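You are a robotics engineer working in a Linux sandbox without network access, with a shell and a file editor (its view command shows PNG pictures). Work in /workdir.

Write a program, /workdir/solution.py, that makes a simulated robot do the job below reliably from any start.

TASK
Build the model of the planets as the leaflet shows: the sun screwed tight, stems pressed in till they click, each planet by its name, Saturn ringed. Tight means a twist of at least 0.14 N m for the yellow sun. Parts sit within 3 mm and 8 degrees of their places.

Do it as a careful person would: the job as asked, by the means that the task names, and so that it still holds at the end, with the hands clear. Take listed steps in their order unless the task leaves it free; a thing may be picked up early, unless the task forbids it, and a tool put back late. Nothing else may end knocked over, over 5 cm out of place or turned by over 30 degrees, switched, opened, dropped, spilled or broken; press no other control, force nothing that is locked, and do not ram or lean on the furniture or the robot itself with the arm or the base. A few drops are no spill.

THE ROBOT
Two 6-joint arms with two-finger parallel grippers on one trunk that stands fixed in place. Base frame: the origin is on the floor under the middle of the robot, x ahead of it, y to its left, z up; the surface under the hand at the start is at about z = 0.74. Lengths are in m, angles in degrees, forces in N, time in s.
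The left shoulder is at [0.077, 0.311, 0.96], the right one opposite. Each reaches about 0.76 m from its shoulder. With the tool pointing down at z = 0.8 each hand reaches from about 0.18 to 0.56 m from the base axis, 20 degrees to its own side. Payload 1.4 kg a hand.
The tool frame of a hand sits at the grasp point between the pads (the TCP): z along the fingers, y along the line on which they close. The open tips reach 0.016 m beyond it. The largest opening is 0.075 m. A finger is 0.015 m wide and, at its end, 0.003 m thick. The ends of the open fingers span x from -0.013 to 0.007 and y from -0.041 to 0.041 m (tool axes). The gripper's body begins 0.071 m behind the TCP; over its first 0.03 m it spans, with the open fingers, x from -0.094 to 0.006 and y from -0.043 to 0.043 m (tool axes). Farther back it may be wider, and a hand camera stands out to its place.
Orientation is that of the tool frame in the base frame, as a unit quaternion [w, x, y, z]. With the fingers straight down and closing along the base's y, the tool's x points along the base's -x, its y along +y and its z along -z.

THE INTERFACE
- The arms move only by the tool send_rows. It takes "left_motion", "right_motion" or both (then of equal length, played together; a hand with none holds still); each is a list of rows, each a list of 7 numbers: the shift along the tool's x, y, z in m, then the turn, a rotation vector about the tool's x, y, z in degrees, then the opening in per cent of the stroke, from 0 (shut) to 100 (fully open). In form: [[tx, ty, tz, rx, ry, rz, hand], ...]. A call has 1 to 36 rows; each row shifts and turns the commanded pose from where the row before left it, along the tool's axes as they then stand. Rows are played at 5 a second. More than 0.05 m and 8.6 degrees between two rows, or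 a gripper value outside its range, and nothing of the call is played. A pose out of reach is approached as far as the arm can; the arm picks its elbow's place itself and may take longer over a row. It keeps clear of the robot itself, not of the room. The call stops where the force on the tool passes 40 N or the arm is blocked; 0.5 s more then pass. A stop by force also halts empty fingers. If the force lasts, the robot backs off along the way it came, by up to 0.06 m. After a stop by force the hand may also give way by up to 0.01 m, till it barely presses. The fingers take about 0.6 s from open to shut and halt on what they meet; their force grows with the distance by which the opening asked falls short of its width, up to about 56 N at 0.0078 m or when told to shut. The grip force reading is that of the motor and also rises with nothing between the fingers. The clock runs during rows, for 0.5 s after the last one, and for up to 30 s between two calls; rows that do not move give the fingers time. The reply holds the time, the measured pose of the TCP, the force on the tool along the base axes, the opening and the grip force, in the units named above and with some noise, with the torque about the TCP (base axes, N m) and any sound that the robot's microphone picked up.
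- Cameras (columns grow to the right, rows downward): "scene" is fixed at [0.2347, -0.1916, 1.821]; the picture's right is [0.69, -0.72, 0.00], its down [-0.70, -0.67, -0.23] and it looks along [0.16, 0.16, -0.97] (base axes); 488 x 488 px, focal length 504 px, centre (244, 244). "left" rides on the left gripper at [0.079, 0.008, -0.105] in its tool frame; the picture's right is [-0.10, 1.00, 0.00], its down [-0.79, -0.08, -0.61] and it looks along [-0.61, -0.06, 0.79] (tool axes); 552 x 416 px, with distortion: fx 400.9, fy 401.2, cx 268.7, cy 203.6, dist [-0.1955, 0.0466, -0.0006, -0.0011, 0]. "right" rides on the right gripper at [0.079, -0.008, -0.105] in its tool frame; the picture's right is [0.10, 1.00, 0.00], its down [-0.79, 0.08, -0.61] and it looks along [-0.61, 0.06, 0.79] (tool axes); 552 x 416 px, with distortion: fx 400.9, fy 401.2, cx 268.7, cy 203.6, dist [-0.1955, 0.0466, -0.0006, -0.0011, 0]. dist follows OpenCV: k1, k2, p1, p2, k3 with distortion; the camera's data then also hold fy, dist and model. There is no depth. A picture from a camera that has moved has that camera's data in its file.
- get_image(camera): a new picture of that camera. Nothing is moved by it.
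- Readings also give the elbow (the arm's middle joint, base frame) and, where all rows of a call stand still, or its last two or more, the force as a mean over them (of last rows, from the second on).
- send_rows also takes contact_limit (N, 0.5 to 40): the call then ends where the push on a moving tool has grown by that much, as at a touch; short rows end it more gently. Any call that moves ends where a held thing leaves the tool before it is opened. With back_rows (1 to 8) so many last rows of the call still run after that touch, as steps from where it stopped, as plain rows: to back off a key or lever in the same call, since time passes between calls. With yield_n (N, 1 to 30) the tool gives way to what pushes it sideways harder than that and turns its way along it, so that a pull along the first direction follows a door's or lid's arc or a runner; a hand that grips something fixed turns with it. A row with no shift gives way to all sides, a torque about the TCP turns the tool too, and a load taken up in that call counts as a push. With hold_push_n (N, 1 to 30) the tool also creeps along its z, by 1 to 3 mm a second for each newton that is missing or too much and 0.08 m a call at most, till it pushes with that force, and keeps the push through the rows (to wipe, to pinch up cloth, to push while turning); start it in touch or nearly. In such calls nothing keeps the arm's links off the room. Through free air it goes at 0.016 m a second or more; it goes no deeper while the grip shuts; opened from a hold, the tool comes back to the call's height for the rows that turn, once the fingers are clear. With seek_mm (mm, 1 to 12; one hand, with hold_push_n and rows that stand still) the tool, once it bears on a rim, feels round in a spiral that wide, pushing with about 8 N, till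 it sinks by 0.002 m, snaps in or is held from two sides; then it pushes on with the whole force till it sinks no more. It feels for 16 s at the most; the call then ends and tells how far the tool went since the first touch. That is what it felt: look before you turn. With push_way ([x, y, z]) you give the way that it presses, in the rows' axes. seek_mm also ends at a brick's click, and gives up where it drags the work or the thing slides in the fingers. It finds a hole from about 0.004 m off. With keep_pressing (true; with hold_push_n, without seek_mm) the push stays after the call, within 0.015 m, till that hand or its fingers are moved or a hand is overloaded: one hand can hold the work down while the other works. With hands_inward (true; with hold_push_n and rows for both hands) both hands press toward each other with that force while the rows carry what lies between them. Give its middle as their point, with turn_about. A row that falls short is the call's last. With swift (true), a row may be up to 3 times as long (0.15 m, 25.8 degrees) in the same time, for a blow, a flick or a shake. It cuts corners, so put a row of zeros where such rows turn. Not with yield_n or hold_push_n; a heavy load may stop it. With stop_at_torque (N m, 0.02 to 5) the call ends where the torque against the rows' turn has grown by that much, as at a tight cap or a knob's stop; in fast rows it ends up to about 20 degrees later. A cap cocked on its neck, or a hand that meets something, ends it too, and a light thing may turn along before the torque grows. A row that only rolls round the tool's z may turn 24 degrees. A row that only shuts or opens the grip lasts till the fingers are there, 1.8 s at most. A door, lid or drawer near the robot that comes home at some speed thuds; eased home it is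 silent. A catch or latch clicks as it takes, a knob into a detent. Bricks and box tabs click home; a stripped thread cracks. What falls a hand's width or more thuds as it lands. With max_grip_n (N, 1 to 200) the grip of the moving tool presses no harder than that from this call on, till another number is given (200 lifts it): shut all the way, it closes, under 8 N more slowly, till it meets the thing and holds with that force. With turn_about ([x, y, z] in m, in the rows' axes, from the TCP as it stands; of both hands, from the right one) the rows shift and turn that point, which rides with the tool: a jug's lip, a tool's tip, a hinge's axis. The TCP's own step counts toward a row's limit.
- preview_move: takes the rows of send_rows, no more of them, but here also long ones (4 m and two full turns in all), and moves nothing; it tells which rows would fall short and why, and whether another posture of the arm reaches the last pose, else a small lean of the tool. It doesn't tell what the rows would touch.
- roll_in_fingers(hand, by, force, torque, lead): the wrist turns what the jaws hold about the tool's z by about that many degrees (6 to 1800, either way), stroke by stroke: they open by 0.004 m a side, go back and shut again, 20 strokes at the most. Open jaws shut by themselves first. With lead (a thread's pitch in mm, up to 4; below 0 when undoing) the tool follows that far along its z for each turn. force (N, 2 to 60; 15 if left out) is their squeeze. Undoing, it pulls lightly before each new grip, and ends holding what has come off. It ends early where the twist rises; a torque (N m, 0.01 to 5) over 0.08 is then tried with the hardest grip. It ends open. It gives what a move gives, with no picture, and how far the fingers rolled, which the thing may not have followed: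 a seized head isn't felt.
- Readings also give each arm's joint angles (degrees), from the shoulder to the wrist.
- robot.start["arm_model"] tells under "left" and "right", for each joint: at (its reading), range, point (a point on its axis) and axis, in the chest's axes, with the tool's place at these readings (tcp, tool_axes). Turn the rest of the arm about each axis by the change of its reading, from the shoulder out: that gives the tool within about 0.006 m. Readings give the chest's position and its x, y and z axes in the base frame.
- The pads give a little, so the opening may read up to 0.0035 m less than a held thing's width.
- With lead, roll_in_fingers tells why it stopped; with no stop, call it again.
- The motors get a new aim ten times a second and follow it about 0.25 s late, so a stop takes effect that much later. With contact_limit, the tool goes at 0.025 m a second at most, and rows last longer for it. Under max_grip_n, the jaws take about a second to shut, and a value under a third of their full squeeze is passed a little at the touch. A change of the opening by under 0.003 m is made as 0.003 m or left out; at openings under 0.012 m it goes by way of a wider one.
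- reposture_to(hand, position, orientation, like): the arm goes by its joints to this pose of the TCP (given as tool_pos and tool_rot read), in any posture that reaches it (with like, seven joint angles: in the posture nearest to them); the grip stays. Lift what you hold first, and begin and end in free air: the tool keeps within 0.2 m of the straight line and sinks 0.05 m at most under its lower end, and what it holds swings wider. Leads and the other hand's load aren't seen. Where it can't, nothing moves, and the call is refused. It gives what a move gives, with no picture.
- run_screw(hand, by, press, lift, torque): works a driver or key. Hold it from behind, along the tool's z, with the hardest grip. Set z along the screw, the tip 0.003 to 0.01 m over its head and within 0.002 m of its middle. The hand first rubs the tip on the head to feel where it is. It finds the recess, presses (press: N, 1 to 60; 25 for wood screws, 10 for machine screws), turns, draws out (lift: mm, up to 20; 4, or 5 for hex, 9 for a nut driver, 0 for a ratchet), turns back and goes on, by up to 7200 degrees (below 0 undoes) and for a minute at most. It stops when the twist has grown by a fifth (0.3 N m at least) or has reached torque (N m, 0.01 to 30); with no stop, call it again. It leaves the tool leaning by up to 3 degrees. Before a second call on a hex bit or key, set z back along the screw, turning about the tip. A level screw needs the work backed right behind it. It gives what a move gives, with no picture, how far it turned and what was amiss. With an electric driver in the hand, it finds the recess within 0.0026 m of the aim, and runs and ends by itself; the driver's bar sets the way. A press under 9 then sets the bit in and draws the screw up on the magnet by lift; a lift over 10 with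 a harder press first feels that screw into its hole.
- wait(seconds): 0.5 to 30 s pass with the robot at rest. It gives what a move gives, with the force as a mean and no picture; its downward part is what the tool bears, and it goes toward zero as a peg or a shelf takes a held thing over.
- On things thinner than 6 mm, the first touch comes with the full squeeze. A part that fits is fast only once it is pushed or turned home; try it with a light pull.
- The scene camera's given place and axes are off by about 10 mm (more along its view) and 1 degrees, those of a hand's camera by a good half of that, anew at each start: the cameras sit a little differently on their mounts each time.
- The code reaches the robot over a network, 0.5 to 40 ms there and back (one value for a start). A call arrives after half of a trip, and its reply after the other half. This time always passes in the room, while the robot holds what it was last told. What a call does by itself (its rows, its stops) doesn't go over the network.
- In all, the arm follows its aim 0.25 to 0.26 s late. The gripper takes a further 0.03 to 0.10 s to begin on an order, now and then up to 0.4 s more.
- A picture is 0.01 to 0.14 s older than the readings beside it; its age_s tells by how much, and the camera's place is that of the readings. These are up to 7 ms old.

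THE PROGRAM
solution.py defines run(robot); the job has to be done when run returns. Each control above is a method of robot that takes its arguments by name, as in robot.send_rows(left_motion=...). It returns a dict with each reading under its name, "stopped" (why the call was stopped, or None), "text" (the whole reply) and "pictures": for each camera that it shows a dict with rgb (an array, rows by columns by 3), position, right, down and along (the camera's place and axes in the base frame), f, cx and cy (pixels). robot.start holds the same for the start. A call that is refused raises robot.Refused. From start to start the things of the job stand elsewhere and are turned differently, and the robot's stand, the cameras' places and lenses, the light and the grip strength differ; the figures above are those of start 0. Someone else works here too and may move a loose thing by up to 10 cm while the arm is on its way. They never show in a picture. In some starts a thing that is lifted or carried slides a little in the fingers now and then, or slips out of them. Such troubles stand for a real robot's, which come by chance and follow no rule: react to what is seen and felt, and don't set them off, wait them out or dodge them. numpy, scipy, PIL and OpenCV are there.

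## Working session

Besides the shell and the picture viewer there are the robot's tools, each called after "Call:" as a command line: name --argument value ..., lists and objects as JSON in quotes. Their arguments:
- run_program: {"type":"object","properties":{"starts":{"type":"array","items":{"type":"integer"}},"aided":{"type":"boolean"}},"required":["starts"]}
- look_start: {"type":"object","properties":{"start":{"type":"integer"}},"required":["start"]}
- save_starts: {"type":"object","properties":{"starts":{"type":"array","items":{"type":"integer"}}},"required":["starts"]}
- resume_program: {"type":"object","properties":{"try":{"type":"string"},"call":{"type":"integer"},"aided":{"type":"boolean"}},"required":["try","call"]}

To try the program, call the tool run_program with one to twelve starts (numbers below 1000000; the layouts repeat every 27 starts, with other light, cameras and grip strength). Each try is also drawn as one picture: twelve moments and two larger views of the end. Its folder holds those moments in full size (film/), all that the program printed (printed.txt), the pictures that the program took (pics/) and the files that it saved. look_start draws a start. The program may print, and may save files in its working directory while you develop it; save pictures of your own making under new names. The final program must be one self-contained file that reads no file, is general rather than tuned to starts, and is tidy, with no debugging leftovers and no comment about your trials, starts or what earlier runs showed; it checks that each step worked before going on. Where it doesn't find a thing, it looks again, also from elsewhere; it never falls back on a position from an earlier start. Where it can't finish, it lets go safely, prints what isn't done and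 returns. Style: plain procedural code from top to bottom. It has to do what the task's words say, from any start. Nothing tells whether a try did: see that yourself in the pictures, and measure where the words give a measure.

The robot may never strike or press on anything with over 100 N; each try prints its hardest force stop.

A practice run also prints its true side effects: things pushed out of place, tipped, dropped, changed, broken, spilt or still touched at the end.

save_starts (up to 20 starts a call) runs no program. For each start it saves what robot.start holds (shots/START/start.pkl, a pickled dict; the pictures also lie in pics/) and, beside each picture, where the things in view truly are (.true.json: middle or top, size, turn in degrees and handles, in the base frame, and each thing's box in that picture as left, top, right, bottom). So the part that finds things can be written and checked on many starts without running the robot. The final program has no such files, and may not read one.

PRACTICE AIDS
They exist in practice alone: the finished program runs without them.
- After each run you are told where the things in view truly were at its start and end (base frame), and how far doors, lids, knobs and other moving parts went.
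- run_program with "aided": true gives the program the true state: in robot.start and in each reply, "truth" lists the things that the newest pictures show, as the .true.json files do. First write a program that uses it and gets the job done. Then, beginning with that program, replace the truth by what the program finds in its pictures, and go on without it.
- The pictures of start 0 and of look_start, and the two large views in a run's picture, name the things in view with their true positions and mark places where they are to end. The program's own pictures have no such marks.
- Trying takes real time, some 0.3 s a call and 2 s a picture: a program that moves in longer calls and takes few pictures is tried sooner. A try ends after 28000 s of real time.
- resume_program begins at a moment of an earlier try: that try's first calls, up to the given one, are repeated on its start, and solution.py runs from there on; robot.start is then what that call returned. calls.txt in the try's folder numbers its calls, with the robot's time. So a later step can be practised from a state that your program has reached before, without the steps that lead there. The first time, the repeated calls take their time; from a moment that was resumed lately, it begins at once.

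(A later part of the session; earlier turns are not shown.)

```bash
cd /workdir/dev; cat harness.py xlib.py xlog.py xfull.py; cat off.py ov.py sum.sh lg.sh
```

```text
import pickle as _pk, time as _tm
np.set_printoptions(precision=4, suppress=True, linewidth=200)
_look = look
_N = [0]
def look(hand):
    import sys
    v = _look(hand); _N[0] += 1; v.n = _N[0]
    f = sys._getframe(1); who = []
    while f and len(who) < 3 and f.f_code.co_name != 'run': who.append(f.f_code.co_name); f = f.f_back
    v.who = '<'.join(who)
    d = {k: x for k, x in vars(v).items() if k not in ('rgb', 'bright', 'blue', 'root', 'grain', 'tints')}
    d['rgb8'] = _RAW[0]; d['board'] = S.board; d['t'] = S.reply['t']; d['truth'] = _RAW[1]; d['call'] = _CALLS[0]
    d['extra'] = {k: getattr(S, k) for k in ('parts', 'held', 'placed', 'tray', 'cast', 'errors', 'mount') if hasattr(S, k)}
    _pk.dump(d, open(f'v{v.n:03d}.pkl', 'wb'))
    return v
class _Abort(Exception): pass
_CAP = [2600, 6]; _RAW = [None, None]; _CALLS = [0]
class _Rob:
    def __init__(s, r): s.r = r; s.start = r.start; s.Refused = r.Refused
    def __getattr__(s, k):
        f = getattr(s.r, k)
        def g(**a):
            if S.reply['t'] > _CAP[0] or S.setbacks > _CAP[1]: raise _Abort()
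            o = f(**a); _CALLS[0] += 1
            if k == 'get_image': _RAW[0] = o['pictures'][a['camera']]['rgb']
            _RAW[1] = o.get('truth', _RAW[1])
            return o
        return g
def checkpoint(name):
    d = {k: x for k, x in vars(S).items() if k not in ('robot',)}
    d['views'] = []; d['sightings'] = []; d['fingertips'] = {}; d['reply'] = {k: x for k, x in S.reply.items() if k != 'pictures'}; d['heard'] = ''
    _pk.dump((d, _CALLS[0], _N[0]), open(f'ck_{name}.pkl', 'wb')); print('checkpoint', name, 'call', _CALLS[0], 't', S.reply['t'])
def restore(robot, path):
    d, c, n = _pk.load(open(path, 'rb')); vars(S).update(d); S.robot = robot; _CALLS[0] = c; _N[0] = n

def _mm(v): return str((np.asarray(v) * 1e3).round(1)).replace('  ', ' ')
def _log(*a): print(f"[{S.reply['t']:.0f} c{_CALLS[0]}]", *a)
_track = track
def track(view, part):
    import sys
    f0 = part.frame; r = _track(view, part)
    if sys._getframe(1).f_code.co_name not in ('spot', 'racked_stem', 'hole_is_empty', '<listcomp>'):
        d = view.tool[:3, :3].T @ (part.frame[:3, 3] - f0[:3, 3])
        _log(f"v{view.n} {part.kind}/{part.state} {'ok' if r else 'FAIL'} q{part.quality:.2f} s{part.in_sight:.2f} at{_mm(part.frame[:3, 3])} d{_mm(d)} lean{lean_of(part.frame):.1f} intool{_mm(place(inverse(view.tool), part.frame[:3, 3]))}")
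    return r
_send = send
def send(hand, rows, **o):
    r = _send(hand, rows, **o)
    if not r or set(o) - {'contact_limit'} or 'ound' in S.reply['text'][-300:]:
        R = S.reply; t = R['text']
        _log(hand[0], {k: v for k, v in o.items() if k != 'push_way'}, 'stop:', R['stopped'], 'F', R[hand + '_ft_force'], 'gap', R[hand + '_finger_gap'], 'tool', _mm(tool_now(hand)[:3, 3]), f"tilt{tilt_of(tool_now(hand)):.1f}", 'cmd-read', _mm(S.command[hand][:3, 3] - reading(hand)[:3, 3]), [k + ':' + str(v) for k, v in R.items() if k not in ('text', 'pictures', 't', 'stopped', 'truth') and not k.startswith(('left', 'right', 'chest'))])
    return r
_travel = travel
def travel(hand, tool, *a):
    import sys
    _travel(hand, tool, *a)
    if sys._getframe(1).f_code.co_name not in ('views_of', 'park'): _log('travel', hand[0], _mm(tool[:3, 3]), f"head{heading_of(tool):.0f} tilt{tilt_of(tool):.0f} room{joint_room(hand, reading(hand)):.0f}")
def inventory():
    _log('board', _mm(S.board[:3, 3]), round(bearing(S.board[:3, 0]), 1), 'parts', ' '.join(f"{p.kind}{(middle_of(p) * 1e3).round().astype(int)}" for p in S.parts))
_watch = watch
def watch(hand):
    p = carry(hand); f0 = p.frame; Q = []
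    global refit
    _r = refit
    def refit(v, q, d):
        f = _r(v, q, d); Q.append(f"{q.quality:.2f}{'' if f else '!'}"); return f
    try: v = _watch(hand)
    finally: refit = _r
    _log(f"v{v.n} {p.kind}/held q{'/'.join(Q)} s{p.in_sight:.2f} d{_mm(v.tool[:3, :3].T @ (p.frame[:3, 3] - f0[:3, 3]))} lean{lean_of(p.frame):.1f} intool{_mm(place(inverse(v.tool), p.frame[:3, 3]))} gap{gap_now(hand)}")
    return v
def st(tag,hand,target,h):
    p=carry(hand); R=S.reply; tip=place(p.frame,p.shape.bottom*UP)
    _log(tag,'off',_mm(tip-target.frame[:3,3]-(h+p.shape.bottom)*UP),f'lean{lean_of(p.frame):.1f}','F',R[hand+'_ft_force'],'T',R[hand+'_ft_torque'],'lead',(posture(hand,S.command[hand])[0]-posture(hand,reading(hand))[0]).round(1),R['stopped'] or '',[l for l in R['text'].split('\n') if not l.startswith(('left','right','chest','t:'))])
_see_racks=see_racks
def see_racks(v,h):
    f0=h.frame; r=_see_racks(v,h); _log(f"v{v.n} racks",r,_mm(h.frame[:3,3]),'d',_mm(h.frame[:3,3]-f0[:3,3])); return r
_drag_post=drag_post
def drag_post(k):
    p=place(S.board,POST); y=bearing(S.board[:3,0]); m=list(trailing(k))[-1]; _drag_post(k)
    _log('DRAG',_mm(k[:2]),'got',_mm((place(S.board,POST)-p)[:2]),'turn plan',round(bearing(m[:3,0]),1),'got',round(wrap(bearing(S.board[:3,0])-y),1),'awk',round(float(awkwardness(place(S.board,POST)[:2],np.array(bearing(S.board[:3,0])))),1))
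_nudge=nudge
def nudge(h,shift,*a,**o):
    r=_nudge(h,shift,*a,**o)
    if S.held[h] is not None and hasattr(S,'tgt'): _log('  nudge',_mm(shift),'off',_mm(-miss_of(h,*S.tgt)),'F',S.reply[h+'_ft_force'])
    return r
_insert=insert
def insert(hand,target,rim,depth):
    S.tgt=target,rim; t0=S.reply['t']; _insert(hand,target,rim,depth); _log('IN',S.held[hand].kind,round(S.reply['t']-t0))
_push=push
def push(h,b,f,sway=0):
    r=_push(h,b,f,sway); st(f'push{f}/{sway}',h,S.tgt[0],S.tgt[1]-S.held[h].shape.bottom); return r
_has_sunk=has_sunk
def has_sunk(h,t,r,d,o):
    x=_has_sunk(h,t,r,d,o); _log('sunk?',x,_mm(-miss_of(h,t,r)),'est',_mm(middle_of(carry(h))),'true',_true(carry(h))); return x
def _true(p):
    c=[t for t in (_RAW[1] or []) if isinstance(t,dict) and 'centre' in t]
    t=min(c,key=lambda t:norm(np.array(t['centre'])-middle_of(p)),default=None)
    return t and (t['name'],t['centre'],t['tilt'])
_persist=persist
def persist(step,*a):
    def traced(*a):
        try: return step(*a)
        except ValueError:
            import traceback; _log('FAILED valueerror',traceback.format_exc()); raise
    t0=S.reply['t']; r=_persist(step if step is take_stock else traced,*a); n=step.__name__+''.join('_'+x for x in a[:1])
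    _log('DONE' if r else 'GAVE UP',n,round(S.reply['t']-t0),'s, wall',round(_tm.time()-_T0)); checkpoint(n); return r
_T0=_tm.time()
_take_stock=take_stock
def take_stock():
    _take_stock(); inventory()
_turn_sun=turn_sun
def turn_sun(hand,sun,*a):
    r=_turn_sun(hand,sun,*a); _log('turn',a[:3],round(r[0]),np.round(r[1],2),'h',round(sun.spot[2]*1e3,1),'yaw',round(bearing(S.board[:3,0]),1)); return r
_seat_part=seat_part
def seat_part(h,t,r,d,p):
    S.tgt=t,r
    try: _seat_part(h,t,r,d,p)
    finally: _log('SEAT',S.held[h].kind,_mm(-miss_of(h,t,r)),_true(carry(h)))
_shows=shows
def shows(v,p):
    r=_shows(v,p); _log('shows',p.kind,v.n,r); return r
_Failed=Failed
class Failed(_Failed):
    def __init__(s,m):
        import traceback
        super().__init__(m); _log('FAILED',m,'<'.join(f.name for f in traceback.extract_stack()[-2:-7:-1]))
_run0=run
def _run(r):
    try: _run0(r)
    except _Abort: print('ABORT')
def run(robot): _run(_Rob(robot))
def go_on(robot,path,fix=None):
    global begin,persist
    def begin(r):
        restore(r,path); S.fingertips={h:None for h in HANDS}
        if fix: fix()
    p=persist
    def persist(step,*a):
        if step.__name__ not in ('take_stock','bring_board_near'): return p(step,*a)
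        return True
    _run(_Rob(robot))
_take=take
def take(hand,part,tool,gaps,force):
    _take(hand,part,tool,gaps,force); _log('TOOK',part.kind,hand,f'tilt{tilt_of(tool):.0f} room{joint_room(hand,tool):.0f}')
# offline helper: exec all modules, load views
import glob,pickle,json,os,sys,time
for f in sorted(glob.glob('/workdir/dev/m[1-9]*.py')): exec(compile(open(f).read(),f,'exec'))
np.set_printoptions(precision=4,suppress=True,linewidth=200)
class _Fake:
    def get_image(s,camera): return {'pictures':{camera:s.p}}
def load_ck(run,name='cal'):
    d,c,n=pickle.load(open(f'/workdir/runs/{run}/ck_{name}.pkl','rb')); vars(S).update(d)
def load(run,n,reaim=True):
    d=pickle.load(open(f'/workdir/runs/{run}/v{n:03d}.pkl','rb'))
    S.robot=_Fake(); S.robot.p=dict(rgb=d['rgb8'],f=d['focal'][0],fy=d['focal'][1],cx=d['centre'][0]+.5,cy=d['centre'][1]+.5,dist=d['dist'])
    h=d['hand']; old=getattr(S,'reply',None)
    v=rotvec(d['read'][:3,:3]) if np.trace(d['read'][:3,:3])>-0.99 else cv2.Rodrigues(d['read'][:3,:3])[0].ravel(); a=norm(v)
    S.reply={h+'_tool_rot':[np.cos(a/2),*(np.sin(a/2)*v/a)],h+'_tool_pos':d['read'][:3,3],h+'_finger_gap':d['gap']}
    view=look(h); view.read=d['read']
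    if reaim: aim(view)
    else: view.tool,view.camera=d['tool'],d['camera']
    view.d=d; view.n=n
    return view
def count(run): return len(glob.glob(f'/workdir/runs/{run}/v*.pkl'))
def canvas(view,z=2): return cv2.resize(view.d['rgb8'][...,::-1].copy(),None,fx=z,fy=z,interpolation=cv2.INTER_CUBIC)
def dots(im,view,pts,col=(0,0,255),z=2,r=1):
    for p in project(view,np.asarray(pts).reshape(-1,3)): cv2.circle(im,tuple(int(v) for v in ((p+.5)*z-.5)*16),r*12,col,-1,cv2.LINE_AA,4)
def sheet(ims,cols,path='/workdir/tmp/a.png',flip=True):
    ims=[i[::-1,::-1] if flip else i for i in ims]
    while len(ims)%cols: ims.append(np.zeros_like(ims[0]))
    cv2.imwrite(path,np.vstack([np.hstack(ims[i:i+cols]) for i in range(0,len(ims),cols)]))
def truth(start):
    th={}
    for f in glob.glob(f'/workdir/shots/{start%27}/pics/*.true.json'):
        for t in json.load(open(f))['things']: th[(t['name'],tuple(t['centre']))]=t
    return list(th.values())
RUNS=['009_start3','009_start14','010_start5','010_start16','010_start20','010_start26','010_start13']

def load_old(run):
    "checkpoints made with the older gauge: lift by 4 mm; returns all views"
    load_ck(run)
    for h in HANDS: S.errors[h][8]+=0.004
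    S.board=flattened(S.board); S.cast={}; S.parts=[]; S.tray=None
    S.bare,S.low=np.zeros(GRID.shape[:2],bool),np.zeros(GRID.shape[:2],bool)
    vs=[load(run,n) for n in range(1,count(run)+1)]
    for h in HANDS: learn_cast(h,[v for v in vs if v.hand==h][1:9])
    return vs
def showmap(H):
    im=cv2.applyColorMap(np.uint8(np.clip((H-0.738)/0.06,0,1)**.6*255),cv2.COLORMAP_TURBO); return im[::-1,::-1].copy()
# ov.py cols zoom run:n ... : views with the believed parts drawn in (as pickled with the view)
exec(open('/workdir/dev/off.py').read())
cols,z=int(sys.argv[1]),float(sys.argv[2]); ims=[]
for a in sys.argv[3:]:
    if ':' in a: run,a=a.split(':')
    d=pickle.load(open(f'/workdir/runs/{run}/v{int(a):03d}.pkl','rb')); vars(S).update(d['extra']); S.board=d['board']
    v=load(run,int(a),False); im=canvas(v,z)
    for p in getattr(S,'parts',[]):
        if p.state=='held': continue
        eye=place(inverse(p.frame),v.camera[:3,3])
        if place(inverse(v.camera),p.frame[:3,3])[2]>0.03: dots(im,v,place(p.frame,contours(p.shape,eye,16)[0]),z=z)
    pts=place(S.board,board_lines(np.zeros(3))[0][::3]); dots(im,v,pts[place(inverse(v.camera),pts)[:,2]>0.05],(0,255,0),z=z)
    im=im[::-1,::-1].copy(); cv2.putText(im,f"{run[4:]} {a} {d['hand'][0]} {d['who'][:30]}",(3,14),0,0.45,(0,0,255),1); ims.append(im)
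sheet(ims,cols,flip=False)
#!/bin/bash
# sum.sh runprefix: setbacks and slow steps
for r in /workdir/runs/$1*; do echo "== $(basename $r) $(tail -1 $r/printed.txt)"; grep -E "FAILED|GAVE UP|DONE|stop: [^N]|Setback: [^t]" $r/log.txt | awk '{ if ($3=="DONE") { if (($5>75 && $4!~/stock|sun|near/) || $5>400) print $1,$4,$5 } else print }' | cut -c1-${2:-150}; done
#!/bin/bash
# lg.sh run t0 t1 [width]: log lines between two sim times
awk -v a=$2 -v b=$3 '{ if (match($0,/^\[[0-9]+/)) t=substr($0,2,RLENGTH-1)+0; if (t>=a && t<=b) print }' /workdir/runs/$1/log.txt | grep -v -E 'nudge|^checkpoint' | sed -e "s/{'max_grip_n': \([0-9]*\)} stop: None/grip\1/" -e 's/ \[\]$//' -e "s/\['hardest press.*//" -e 's/ lead \[.*//' | cut -c1-${4:-170}
```

```bash
cd /workdir/dev; cp -r /workdir/dev /workdir/tmp/dev_bak7; sed -n 1,60p m1_base.py; echo ...; sed -n 150,394p m1_base.py
```

```text
"""Build the model of the planets as its leaflet shows.

The hands first calibrate themselves on the printed board, and draw the board into
reach by its post. Then follow the leaflet's steps: the sun, the long stems, the short
stems, the planets of the long stems, Saturn's ring, the planets of the short stems.
Every part is measured in the hand cameras before it is taken, in the fingers, and in
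its place. Lengths are in metres, poses are 4 x 4 matrices in the base frame.
"""
from contextlib import suppress
from itertools import chain, product
from types import SimpleNamespace

import cv2
import numpy as np
from scipy import ndimage

# ------------------------------------------------------------------ the robot

HANDS = ('left', 'right')
SIDE = {'left': 1, 'right': -1}
STROKE = 0.075
UPPER_ARM, FOREARM, WRIST, ELBOW_BEND = 0.264, 0.2522, 0.0738, 13.76
WRIST_IN_TOOL = np.array([-0.044, 0.0, -0.166])
JOINT_LOW = np.array([-148.0, -88, 18, -88, 2, -118])
JOINT_HIGH = np.array([173.0, 118, 175, 88, 178, 118])
STIFFNESS = np.array([80.0, 80, 80, 10, 10, 10])
UP = np.array([0.0, 0.0, 1.0])
TABLE = 0.740
TRAVEL_HEIGHT = 0.925

# Spread of an arm's errors: joint zeros, place and lean of its base, link lengths,
# turn and shift of its camera.
ERROR_SPREAD = np.repeat([0.04, 0.008, 0.01, 0.003, 0.008, 0.006], [6, 3, 3, 3, 3, 3])

# -------------------------------------------------------------------- the kit

BOARD_TOP = 0.762
BOARD_HALF = np.array([0.17, 0.08])
POST = np.array([-0.132, 0.0, 0.0])
POST_SHOULDER = 0.030
SUN_LOOSE, SUN_TIGHT = 0.0624, 0.0556
HOLES = {
    'Mercury': (-0.078, -0.040), 'Venus': (-0.055, 0.045),
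    'Earth': (-0.026, -0.040), 'Mars': (0.0, 0.045),
    'Jupiter': (0.040, -0.040), 'Saturn': (0.070, 0.045),
    'Uranus': (0.115, -0.040), 'Neptune': (0.142, 0.045),
}
HOLE_RIM = 0.00575
ROWS = {'long': ('Venus', 'Mars', 'Saturn', 'Neptune'), 'short': ('Mercury', 'Earth', 'Jupiter', 'Uranus')}
STEM_BODY = {'long': 0.060, 'short': 0.030}

# Radius, depth of the flat bottom under the middle, and tint of each ball. A tint is
# log(red / green) and log(blue / green), less those of the table, and their tolerances.
BALLS = {
    'sun': (0.027, 0.025, (0.0, -1.1, 0.25, 0.7)),
    'Mercury': (0.0095, 0.0075, (-0.17, 0.23, 0.11, 0.11)),
    'Venus': (0.0125, 0.0105, (-0.15, 0.05, 0.12, 0.15)),
    'Earth': (0.013, 0.011, (-0.85, 0.62, 0.4, 0.25)),
    'Mars': (0.0105, 0.0085, (0.7, -0.02, 0.35, 0.25)),
    'Jupiter': (0.022, 0.021, (0.18, -0.25, 0.2, 0.2)),
...
def lean_of(frame):
    return np.degrees(np.arccos(np.clip(frame[2, 2], -1, 1)))


def tool_pose(point, heading, tilt, held=(0, 0, 0)):
    """The tool with its point `held` at `point`, its camera looking along `heading`
    and its fingers leaning that way by `tilt`."""
    matrix = rot(np.radians(heading) * UP) @ rot([0, np.pi - np.radians(tilt), 0])
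    return pose(matrix, point - matrix @ np.asarray(held))


def heading_of(tool):
    return wrap(bearing(tool[:3, 1]) - 90)


def tilt_of(tool):
    return np.degrees(np.arctan2(-tool[2, 0], -tool[2, 2]))


def solve(residuals, start, spread, scale=np.inf, steps=3):
    """Robust least squares for unknowns that lie within `spread` of zero.
    Returns them, their residuals and their covariance."""
    x = np.array(start, float)
    for _ in range(steps):
        now = residuals(x)
        slope = np.array([(residuals(x + 1e-6 * e) - now) * 1e6 for e in np.eye(len(x))]).T
        weight = 1 / (1 + (now / scale) ** 2)
        normal = slope.T @ (slope * weight[:, None]) + np.diag(1 / spread ** 2)
        x -= np.linalg.solve(normal, slope.T @ (weight * now) + x / spread ** 2)
    return x, residuals(x), np.linalg.inv(normal)


# ----------------------------------------------------------------- kinematics

def shoulder(hand):
    return np.array([0.06, 0.3 * SIDE[hand], 0.96])


def radial(hand, point):
    return bearing(point - shoulder(hand))


def posture(hand, tool):
    """Joint angles, joint axes and points on these axes; the elbow is straight
    where the pose is out of reach."""
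    base, x_axis, z_axis = shoulder(hand), tool[:3, 0], tool[:3, 2]
    wrist = place(tool, WRIST_IN_TOOL)
    yaw = radial(hand, wrist)
    out, across = level(yaw), level(yaw + 90)
    pitch = np.arctan2(z_axis @ out, z_axis[2]) % (2 * np.pi)
    neck = wrist - WRIST * (np.sin(pitch) * out + np.cos(pitch) * UP)
    top = base + 0.02 * out
    span = neck - top
    cosine = (span @ span - UPPER_ARM ** 2 - FOREARM ** 2) / (2 * UPPER_ARM * FOREARM)
    bend = np.arccos(np.clip(cosine, -1, 1))
    lift = np.arctan2(span @ out, span[2]) - np.arctan2(
        FOREARM * np.sin(bend), UPPER_ARM + FOREARM * np.cos(bend))
    elbow = top + UPPER_ARM * (np.sin(lift) * out + np.cos(lift) * UP)
    pivot = np.cos(pitch) * out - np.sin(pitch) * UP
    swing = np.arcsin(np.clip(z_axis @ across, -1, 1))
    roll = np.arctan2(-pivot @ tool[:3, 1], pivot @ x_axis)
    angles = np.degrees([0, lift, bend, pitch - lift - bend, SIDE[hand] * swing, -SIDE[hand] * roll])
    angles += [-SIDE[hand] * yaw, 0, ELBOW_BEND - 100 * max(cosine - 1, 0), -ELBOW_BEND, 90, 0]
    return angles, (UP, across, across, across, pivot, z_axis), (base, top, elbow, neck, wrist, wrist)


def true_pose(hand, read, errors=None):
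    """Where the tool truly is when the motors read this pose."""
    errors = S.errors[hand] if errors is None else errors
    _, axes, points = posture(hand, read)
    links = np.array([unit(points[2] - points[1]), unit(points[3] - points[2]), axes[1]])
    tool = shifted(read, errors[12:15] @ links)
    for joint in range(5, -1, -1):
        tool = turned(tool, errors[joint] * axes[joint], points[joint])
    return shifted(turned(tool, errors[9:12], points[0]), errors[6:9])


def read_pose(hand, tool):
    """What the motors must read for the tool to be truly at this pose."""
    read = tool
    for _ in range(4):
        read = read @ inverse(true_pose(hand, read)) @ tool
    return read


def joint_room(hand, read):
    """Degrees that are left to the nearest joint limit."""
    angles = posture(hand, read)[0]
    return min((angles - JOINT_LOW).min(), (JOINT_HIGH - angles).min())


def reachable(hand, tool, room=2.0):
    return joint_room(hand, tool) > -25 and joint_room(hand, read_pose(hand, tool)) > room


def bent(hand, read, angles):
    """This pose after the joints have turned on by these angles."""
    _, axes, points = posture(hand, read)
    for joint in range(5, -1, -1):
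        read = turned(read, angles[joint] * axes[joint], points[joint])
    return read


def pushing(hand, read, force, point):
    """The command under which the soft joints, held at this pose, exert this force at this point."""
    _, axes, points = posture(hand, read)
    return bent(hand, read, (np.cross(point - np.array(points), force) * axes).sum(1) / STIFFNESS)


def camera_mount(hand, errors):
    return S.mount[hand] @ pose(rot(errors[15:18]), errors[18:21])


# --------------------------------------------------------------------- motion

def reading(hand):
    w, *axis = S.reply[hand + '_tool_rot']
    vector = unit(np.array(axis)) * 2 * np.arctan2(norm(np.array(axis)), w)
    return pose(rot(vector), S.reply[hand + '_tool_pos'])


def tool_now(hand):
    return true_pose(hand, reading(hand))


def gap_now(hand):
    return S.reply[hand + '_finger_gap']


def send(hand, rows, **options):
    """Play rows of shifts and turns at the present opening; True if all were played."""
    opening = 100 * S.opening[hand] / STROKE
    rows = [[float(value) for value in row] + [opening] for row in rows]
    for first in range(0, len(rows), 36):
        S.reply = S.robot.send_rows(**{hand + '_motion': rows[first:first + 36]}, **options)
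        S.heard += S.reply['text'].lower()
        if S.reply['stopped']:
            S.command[hand] = reading(hand)
            return False
    return True


def follow(hand, reads, step=0.03, rest=0, **options):
    """Lead the command through these poses of the motors, in steps of at most `step`."""
    rows, last = [], S.command[hand]
    for goal in reads:
        shift, turn = goal[:3, 3] - last[:3, 3], rotvec(last[:3, :3].T @ goal[:3, :3])
        count = 1 + int(max(norm(shift) / step, np.degrees(norm(turn)) / 7))
        for index in range(count):
            axes = last[:3, :3] @ rot(turn * index / count)
            rows.append(np.r_[axes.T @ shift, np.degrees(turn)] / count)
        last = goal
    S.command[hand] = last
    return send(hand, rows + [np.zeros(6)] * rest, **options)


def follow_on(hand, reads, rest=0):
    """Follow these poses from the first on, with the lead that the command has over it."""
    turn, shift = S.command[hand][:3, :3] @ reads[0][:3, :3].T, (S.command[hand] - reads[0])[:3, 3]
    return follow(hand, [pose(turn @ read[:3, :3], read[:3, 3] + shift) for read in reads[1:]], rest=rest)


def nudge(hand, shift, step=0.01, **options):
    return follow(hand, [shifted(S.command[hand], np.asarray(shift))], step, **options)


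def move(hand, tool, step=0.02, **options):
    """Go straight from where the tool is to this pose."""
    goal, now = read_pose(hand, tool), reading(hand)
    if norm(now[:3, 3] - S.command[hand][:3, 3]) > 0.004:
        S.command[hand] = now
    return follow(hand, [goal], step, **options)


def settle(hand, tool, within=0.0005, tries=5):
    """Correct for sag and friction till the tool is at this pose, or as low as it can get."""
    goal = read_pose(hand, tool)
    for _ in range(tries):
        now, command = reading(hand), S.command[hand]
        shift, turn = goal[:3, 3] - now[:3, 3], rotvec(goal[:3, :3] @ now[:3, :3].T)
        if norm(shift) < within and np.degrees(norm(turn)) < 1.0:
            return
        if -0.004 < shift[2] < 0 and command[2, 3] < now[2, 3] - 0.005:
            goal[2, 3], shift[2] = now[2, 3], now[2, 3] - command[2, 3]
        if not follow(hand, [shifted(turned(command, turn, command[:3, 3]), shift)], 0.01):
            return


def swing_path(hand, start, goal):
    """Poses between two, on an arc round the shoulder, so that they stay in reach."""
    def polar(tool):
        yaw = radial(hand, tool[:3, 3])
        return np.array([yaw, norm((tool[:3, 3] - shoulder(hand))[:2]), tool[2, 3],
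                         wrap(heading_of(tool) - yaw), tilt_of(tool)])
    first, last = polar(start), polar(goal)
    count = 1 + int(np.max(np.abs(last - first) / [3.2, 0.028, 0.028, 4.5, 5]))
    path = []
    for yaw, radius, height, roll, tilt in np.linspace(first, last, count + 1)[1:-1]:
        point = shoulder(hand) + radius * level(yaw)
        path.append(tool_pose(np.r_[point[:2], height], yaw + roll, tilt))
    return path + [goal]


def raised(hand, tool, height):
    """This pose at the given height or over it, drawn in as far as the reach asks."""
    tool = shifted(tool, max(height - tool[2, 3], 0) * UP)
    inward = -level(radial(hand, tool[:3, 3]))
    for back in np.arange(0, 0.15, 0.005):
        if reachable(hand, shifted(tool, back * inward), 4):
            return shifted(tool, back * inward)
    return tool


def travel(hand, tool, height=TRAVEL_HEIGHT):
    """Go up, over everything, and down to this pose."""
    for _ in range(3):
        if norm(reading(hand)[:3, 3] - S.command[hand][:3, 3]) > 0.004:
            S.command[hand] = reading(hand)
        start = raised(hand, tool_now(hand), height)
        path = [start] + [raised(hand, stop, 0) for stop in swing_path(hand, start, raised(hand, tool, height))]
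        if not follow(hand, [read_pose(hand, stop) for stop in path + [tool]], 0.04, rest=1):
            break
        if norm(tool_now(hand)[:3, 3] - tool[:3, 3]) < 0.025:
            return settle(hand, tool, 0.005, 2)
    raise Failed(f'the {hand} arm did not get through: {S.reply["stopped"] or "out of reach"}')


def grip(hand, opening, force=200):
    S.opening[hand] = float(np.clip(opening, 0, STROKE))
    send(hand, [np.zeros(6)] * 2, max_grip_n=force)


def park(hand):
    rest = np.array([0.27, 0.46 * SIDE[hand], 0.95])
    if norm(tool_now(hand)[:3, 3] - rest) > 0.03:
        travel(hand, tool_pose(rest, 15 * SIDE[hand], 5))


def use(hand):
    """Make room for this hand."""
    park('right' if hand == 'left' else 'left')
    S.hand = hand
```

```bash
cd /workdir/dev; grep -n "^def " m2_board.py; sed -n '/^def best_peaks/,/^def board_lines/p' m2_board.py | head -70
```

```text
3:def look(hand):
21:def aim(view):
27:def project(view, points, camera=None):
37:def rays_of(view, pixels):
43:def tinted(view, tint):
48:def learn_cast(hand, views):
55:def in_picture(view, pixels, border=4):
59:def sample(image, pixels):
67:def viewpoint(target, heading, tilt, distance):
73:def outline_pixels(view, points, tangents):
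80:def profiles(image, pixels, normals, reach):
88:def crossing(view, pixels, normals):
95:def best_peaks(response, allowed, offsets, reach, least):
106:def fit_outline(view, outline, detect, spread, reaches, blur=0.0):
124:def match_patterns(view, camera, images, patterns, middle, reach, yaws, cell):
146:def hole(name):
150:def board_lines(eye):
172:def track_board(view, guess, spread, reaches=(8, 6, 4, 3, 2)):
206:def board_pattern(cell):
221:def match_board(view, camera, middle, reach, yaws, cell):
231:def search_board(view, calibrated=True):
249:def flattened(board):
253:def pin(part, spot):
260:def set_board(board, camera):
268:def see_board(view):
278:def views_of(hand, target, shots):
293:def find_board(hand):
305:def fingertip(view, side):
309:def fingertip_pixels(views):
330:def fit_errors():
361:def sight_board(view):
380:def calibrate(hand):
def best_peaks(response, allowed, offsets, reach, least):
    """Offset of the best peak on each profile, and whether there is one."""
    before, after = np.roll(response, 1, 1), np.roll(response, -1, 1)
    peak = allowed & (response >= before) & (response > after) & (response > least)
    peak &= np.abs(offsets) <= reach
    worth = peak * np.sqrt(np.abs(response)) * np.exp(-0.5 * (offsets / reach) ** 2)
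    at = np.arange(len(response)), worth.argmax(1)
    bend = np.minimum(before[at] + after[at] - 2 * response[at], -1e-6)
    return offsets[at[1]] + 0.25 * np.clip((before[at] - after[at]) / bend, -2, 2), peak[at]


def fit_outline(view, outline, detect, spread, reaches, blur=0.0):
    """Draw a model's outline onto the edges in the picture. Returns the model's
    unknowns, their covariance and, for each outline point, whether it lies on an edge."""
    x = np.zeros(len(spread))
    for reach in reaches:
        pixels, normals = outline_pixels(view, *outline(x))
        offsets, found = detect(x, pixels, normals, reach)
        found &= in_picture(view, pixels)
        edges = pixels + normals * offsets[:, None]

        def misses(x):
            return ((project(view, outline(x)[0]) - edges) * normals).sum(1)[found] / (0.7 + 0.7 * blur)
        x, miss, covariance = solve(misses, x, spread, reach / 3.5, 2)
    agrees = found.copy()
    agrees[found] = np.abs(miss) < 1.3
    return x, covariance, agrees


def match_patterns(view, camera, images, patterns, middle, reach, yaws, cell):
    """Score, place and yaw of the best match of these flat patterns within `reach` of `middle`."""
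    size, margin = len(patterns[0]), round(reach / cell)
    steps = (np.arange(size + 2 * margin) - size // 2 - margin) * cell
    x, y = np.meshgrid(steps, steps)
    pixels = project(view, middle + np.stack([x, y, 0 * x], -1), camera)
    maps = [sample(np.float32(image), pixels) * in_picture(view, pixels, 0) for image in images]
    matches = []
    for yaw in yaws:
        turn = cv2.getRotationMatrix2D((size // 2, size // 2), -float(yaw), 1)
        scores = sum(cv2.matchTemplate(image, cv2.warpAffine(pattern, turn, (size, size)), cv2.TM_CCORR)
                     for image, pattern in zip(maps, patterns))
        _, score, _, at = cv2.minMaxLoc(scores)
        matches.append((score, *(middle[:2] + (np.array(at) - margin) * cell), yaw))
    return max(matches)


# ------------------------------------------------------------------ the board

ORBIT, RIM, FAR_EDGE, NEAR_EDGE = range(4)


def hole(name):
    return np.r_[HOLES[name], 0.0]


def board_lines(eye):
```

```bash
cd /workdir/dev; ./lg.sh 043_start113 1375 1470 150 | head -60
```

```text
[1376 c1016] TOOK short left tilt0 room47
[1383 c1018] travel l [478.6 266.1 777.6] head-95 tilt0 room37
[1387 c1023] l grip200 F [3.9, -0.7, -3.0] gap 0.0253 tool [478.6 266.4 766.2] tilt-0.0 cmd-read [-1.2 -0.9 -2.2]
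[1400 c1028] travel l [483.2 263.3 779.6] head-36 tilt0 room36
[1403 c1030] travel l [483. 262.8 779.6] head-6 tilt0 room34
[1407 c1032] travel l [483.1 262.3 779.6] head24 tilt0 room38
[1407 c1033] v238 short/loose ok q0.83 s1.00 at[485.4 276.6 746.1] d[-0.5 -0.9 -0.3] lean89.0 intool[ 4.9 13.5 33.2]
[1407 c1033] v239 short/loose ok q0.88 s1.00 at[485.7 275.9 746.6] d[-0.4 -0.7 -0.5] lean89.3 intool[ 3.4 14.5 32.9]
[1407 c1033] v240 short/loose ok q0.83 s1.00 at[485. 276.8 747. ] d[ 0.3 1.1 -0.4] lean89.4 intool[-7.9 8.7 34.7]
[1407 c1033] v238 short/loose ok q0.68 s1.00 at[480.1 249.5 751.8] d[ 3.1 -0.1 -5.5] lean89.2 intool[ -6.6 -11.6 27.7]
[1407 c1033] v239 short/loose ok q0.56 s1.00 at[481.5 247.8 749.5] d[-1.6 -1.5 2.2] lean87.7 intool[ 4.7 -13.8 29.9]
[1407 c1033] v240 short/loose ok q0.43 s1.00 at[481.2 247.3 749. ] d[ 0.5 -0.4 0.5] lean85.7 intool[ 7.7 -16.7 32.6]
[1416 c1034] travel l [483. 254.8 808.7] head-95 tilt-32 room30
[1416 c1035] v241 short/loose ok q0.83 s1.00 at[483.8 277.5 746.3] d[ 0.7 -1.2 -0.1] lean89.5 intool[-12.1 -1.9 63.3]
[1417 c1037] v242 short/loose ok q0.88 s1.00 at[483.8 277.6 746.9] d[ 0.4 -0.1 -0.4] lean89.5 intool[ 2.5 -0.1 38.5]
[1420 c1040] l grip200 F [2.7, -3.4, 1.6] gap 0.0168 tool [483.2 255.8 759.6] tilt-32.1 cmd-read [-0.2 0.3 0.4]
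[1424 c1045] l grip200 F [0.7, -0.7, 1.1] gap 0.0106 tool [481.5 256.1 759.7] tilt-32.0 cmd-read [-2.6 -0.2 0.5]
[1427 c1047] TOOK short left tilt-32 room35
[1438 c1050] travel l [411.7 384.8 824.6] head3 tilt54 room23
[1438 c1051] v243 short/held q0.62/0.66 s0.63 d[0.6 0. 0.1] lean4.2 intool[12.3 0. 22. ] gap0.0106
[1438 c1051] v243 racks True [422.8 385.5 758.7] d [0.3 0.1 1.6]
[1439 c1053] v244 short/held q0.62/0.61 s0.59 d[ 0.1 0. -0.1] lean4.6 intool[12.5 0. 22. ] gap0.0106
[1439 c1053] v244 racks True [422.7 386. 759.2] d [-0.1 0.5 0.4]
[1440 c1055] v245 short/held q0.60/0.61 s0.59 d[ 0. -0. -0.1] lean3.2 intool[12.5 0. 21.9] gap0.0106
[1440 c1055] v245 racks True [422.4 385.1 759.3] d [-0.3 -0.9 0.2]
[1443 c1059] v246 short/held q0.63/0.61 s0.59 d[-0. -0. -0.2] lean3.2 intool[12.5 -0. 21.7] gap0.0106
[1443 c1059] v246 racks True [422.4 384.6 759.3] d [-0. -0.5 0. ]
[1445 c1063] v247 short/held q0.56/0.56 s0.59 d[ 0. -0. -0.] lean3.2 intool[12.5 -0. 21.7] gap0.0106
[1445 c1063] v247 racks True [422.6 384.5 759.5] d [ 0.2 -0.1 0.1]
[1448 c1065] push4/0 off [-0.6 -0.4 -2.6] lean3.4 F [1.2, 0.3, 2.5] T [0.07, -0.12, 0.04]
[1448 c1066] v248 short/held q0.54/0.59 s0.59 d[ 0. 0. -0.] lean3.3 intool[12.6 -0. 21.6] gap0.0106
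[1448 c1066] v248 racks True [421.6 385.3 759.2] d [-0.9 0.8 -0.3]
[1448 c1066] sunk? False [ 0.3 -1.2 -2.4] est [423.3 383.9 781.8] true ('short silver stem', [0.436, 0.38, 0.779], 4)
[1456 c1067] push5/1.5 off [-8.4 -2.3 -9.8] lean5.1 F [-0.9, -0.1, 3.4] T [-0.02, 0.04, 0.0]
[1456 c1068] v249 short/held q0.59/0.65 s0.61 d[0. 0. 0.] lean5.2 intool[12.6 -0. 21.7] gap0.0106
[1456 c1068] v249 racks True [420.3 386.7 758.6] d [-1.3 1.4 -0.6]
[1456 c1068] sunk? False [-7. -3.7 -9.3] est [415.5 383.1 774.2] true ('short silver stem', [0.427, 0.379, 0.772], 6)
[1459 c1070] v250 short/held q0.56/0.59 s0.59 d[-0. -0. -0.1] lean3.3 intool[12.6 -0. 21.6] gap0.0106
[1459 c1070] v250 racks True [414.4 383.1 759.2] d [-5.9 -3.6 0.6]
[1461 c1074] v251 short/held q0.66/0.66 s0.59 d[ 0. 0. -0.] lean3.1 intool[12.6 -0. 21.6] gap0.0106
[1461 c1074] v251 racks True [413. 384.2 759.4] d [-1.4 1.1 0.2]
[1464 c1078] v252 short/held q0.61/0.59 s0.59 d[ 0. 0. -0.] lean3.0 intool[12.6 0. 21.5] gap0.0106
[1464 c1078] v252 racks True [412. 384.6 759.5] d [-1.  0.4 0.1]
[1467 c1081] push4/0 off [-0.6 -0.4 -1.3] lean3.2 F [2.5, 0.5, -1.4] T [0.04, -0.18, -0.11]
[1467 c1082] v253 short/held q0.56/0.61 s0.59 d[ 0. -0. -0.] lean3.2 intool[12.6 -0. 21.5] gap0.0106
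[1467 c1082] v253 racks True [411.5 384.9 759.4] d [-0.5 0.3 -0.1]
[1467 c1082] sunk? False [-0.1 -0.7 -1.2] est [412.8 384.2 783.1] true ('short silver stem', [0.425, 0.379, 0.781], 4)
```

```bash
cd /workdir/dev; python3 ov.py 2 1.5 043_start113:248 249 250 252; ./lg.sh 043_start113 1467 1710 110 | grep -E "push5|sunk" | grep -A1 push5 | grep -v '^--' | cut -c1-140 | head -24
```

```text
[1475 c1083] push5/1.5 off [-9.8 -2.2 -9.9] lean5.6 F [-1.6, -0.2, 4.7] T [0.01, 0.08, -0.01]
[1475 c1084] sunk? False [-8.5 -3.6 -9.3] est [404.1 382.8 774.3] true ('short silver stem', [0.416, 0.379, 0.
[1496 c1102] push5/1.5 off [ -9.1 -4. -10. ] lean5.8 F [-1.5, -0.3, 3.4] T [-0.06, 0.1, -0.02]
[1496 c1103] sunk? False [-8.8 -4.4 -9.4] est [395.5 380.9 774.1] true ('short silver stem', [0.408, 0.376, 0.
[1516 c1121] push5/1.5 off [-1.6 -0.8 -2.6] lean3.7 F [1.8, 0.6, 2.0] T [0.02, -0.15, 0.01]
[1516 c1122] sunk? False [-1.4 -0.8 -2.4] est [393.1 380.9 781.5] true ('short silver stem', [0.406, 0.376, 0.
[1535 c1137] push5/1.5 off [ 0.1 2.5 -0.9] lean3.5 F [-0.2, 0.5, 2.6] T [0.04, -0.11, 0.03]
[1535 c1138] sunk? False [ 0.4 2.5 -0.7] est [393.9 383.2 783.5] true ('short silver stem', [0.407, 0.379, 0.7
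[1554 c1153] push5/1.5 off [-10.7 -2.3 -9.9] lean6.1 F [-0.5, 0.6, 1.3] T [0.05, -0.06, 0.01]
[1554 c1154] sunk? False [-10.7 -2.1 -9.5] est [384.7 377.7 774.3] true ('short silver stem', [0.397, 0.373, 0
[1576 c1175] push5/1.5 off [ 2.7 -0.6 -1. ] lean3.4 F [0.8, 0.3, 2.2] T [0.05, -0.08, -0.01]
[1576 c1176] sunk? False [ 3.4 -0.6 -0.8] est [386.9 377.3 783.3] true ('short silver stem', [0.4, 0.373, 0.78
[1595 c1191] push5/1.5 off [-4.2 -0.6 -0.9] lean3.5 F [-0.9, 0.1, 4.6] T [0.02, -0.02, 0.0]
[1595 c1192] sunk? False [-4.6 0.2 -0.8] est [380. 378.7 783.2] true ('short silver stem', [0.393, 0.374, 0.78
[1613 c1205] push5/1.5 off [ 0.8 2.2 -1. ] lean3.5 F [-0.4, 0.1, 5.6] T [0.02, 0.06, -0.01]
[1613 c1206] sunk? False [ 1.5 2.3 -0.9] est [384.9 380.2 783.3] true ('short silver stem', [0.398, 0.376, 0.7
[1632 c1221] push5/1.5 off [-3.  2.7 -0.7] lean4.0 F [-0.6, -1.3, 2.4] T [-0.05, 0.08, 0.02]
[1632 c1222] sunk? False [-2.6 2.2 -0.2] est [377.2 381. 783.8] true ('short silver stem', [0.393, 0.376, 0.78
[1650 c1237] push5/1.5 off [-1.9 -2.4 -0.4] lean4.6 F [0.6, 0.9, 2.8] T [-0.01, -0.11, 0.0]
[1650 c1238] sunk? False [-1.9 -1.9 -0.2] est [378. 375.1 784. ] true ('short silver stem', [0.393, 0.371, 0.7
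[1670 c1253] push5/1.5 off [-7.6 -4.4 -9.4] lean2.4 F [0.4, 0.6, 7.2] T [-0.02, 0.07, -0.02]
[1670 c1254] sunk? False [-6.3 -4.6 -8.8] est [374.3 373. 774.7] true ('short silver stem', [0.389, 0.37, 0.77
[1703 c1293] push5/1.5 off [-4.6 -0.4 -0.3] lean4.3 F [1.3, 1.7, 4.5] T [0.05, -0.15, -0.03]
[1703 c1294] sunk? False [-4.8 0.5 -0.1] est [367.3 374.1 783.9] true ('short silver stem', [0.382, 0.37, 0.78
```

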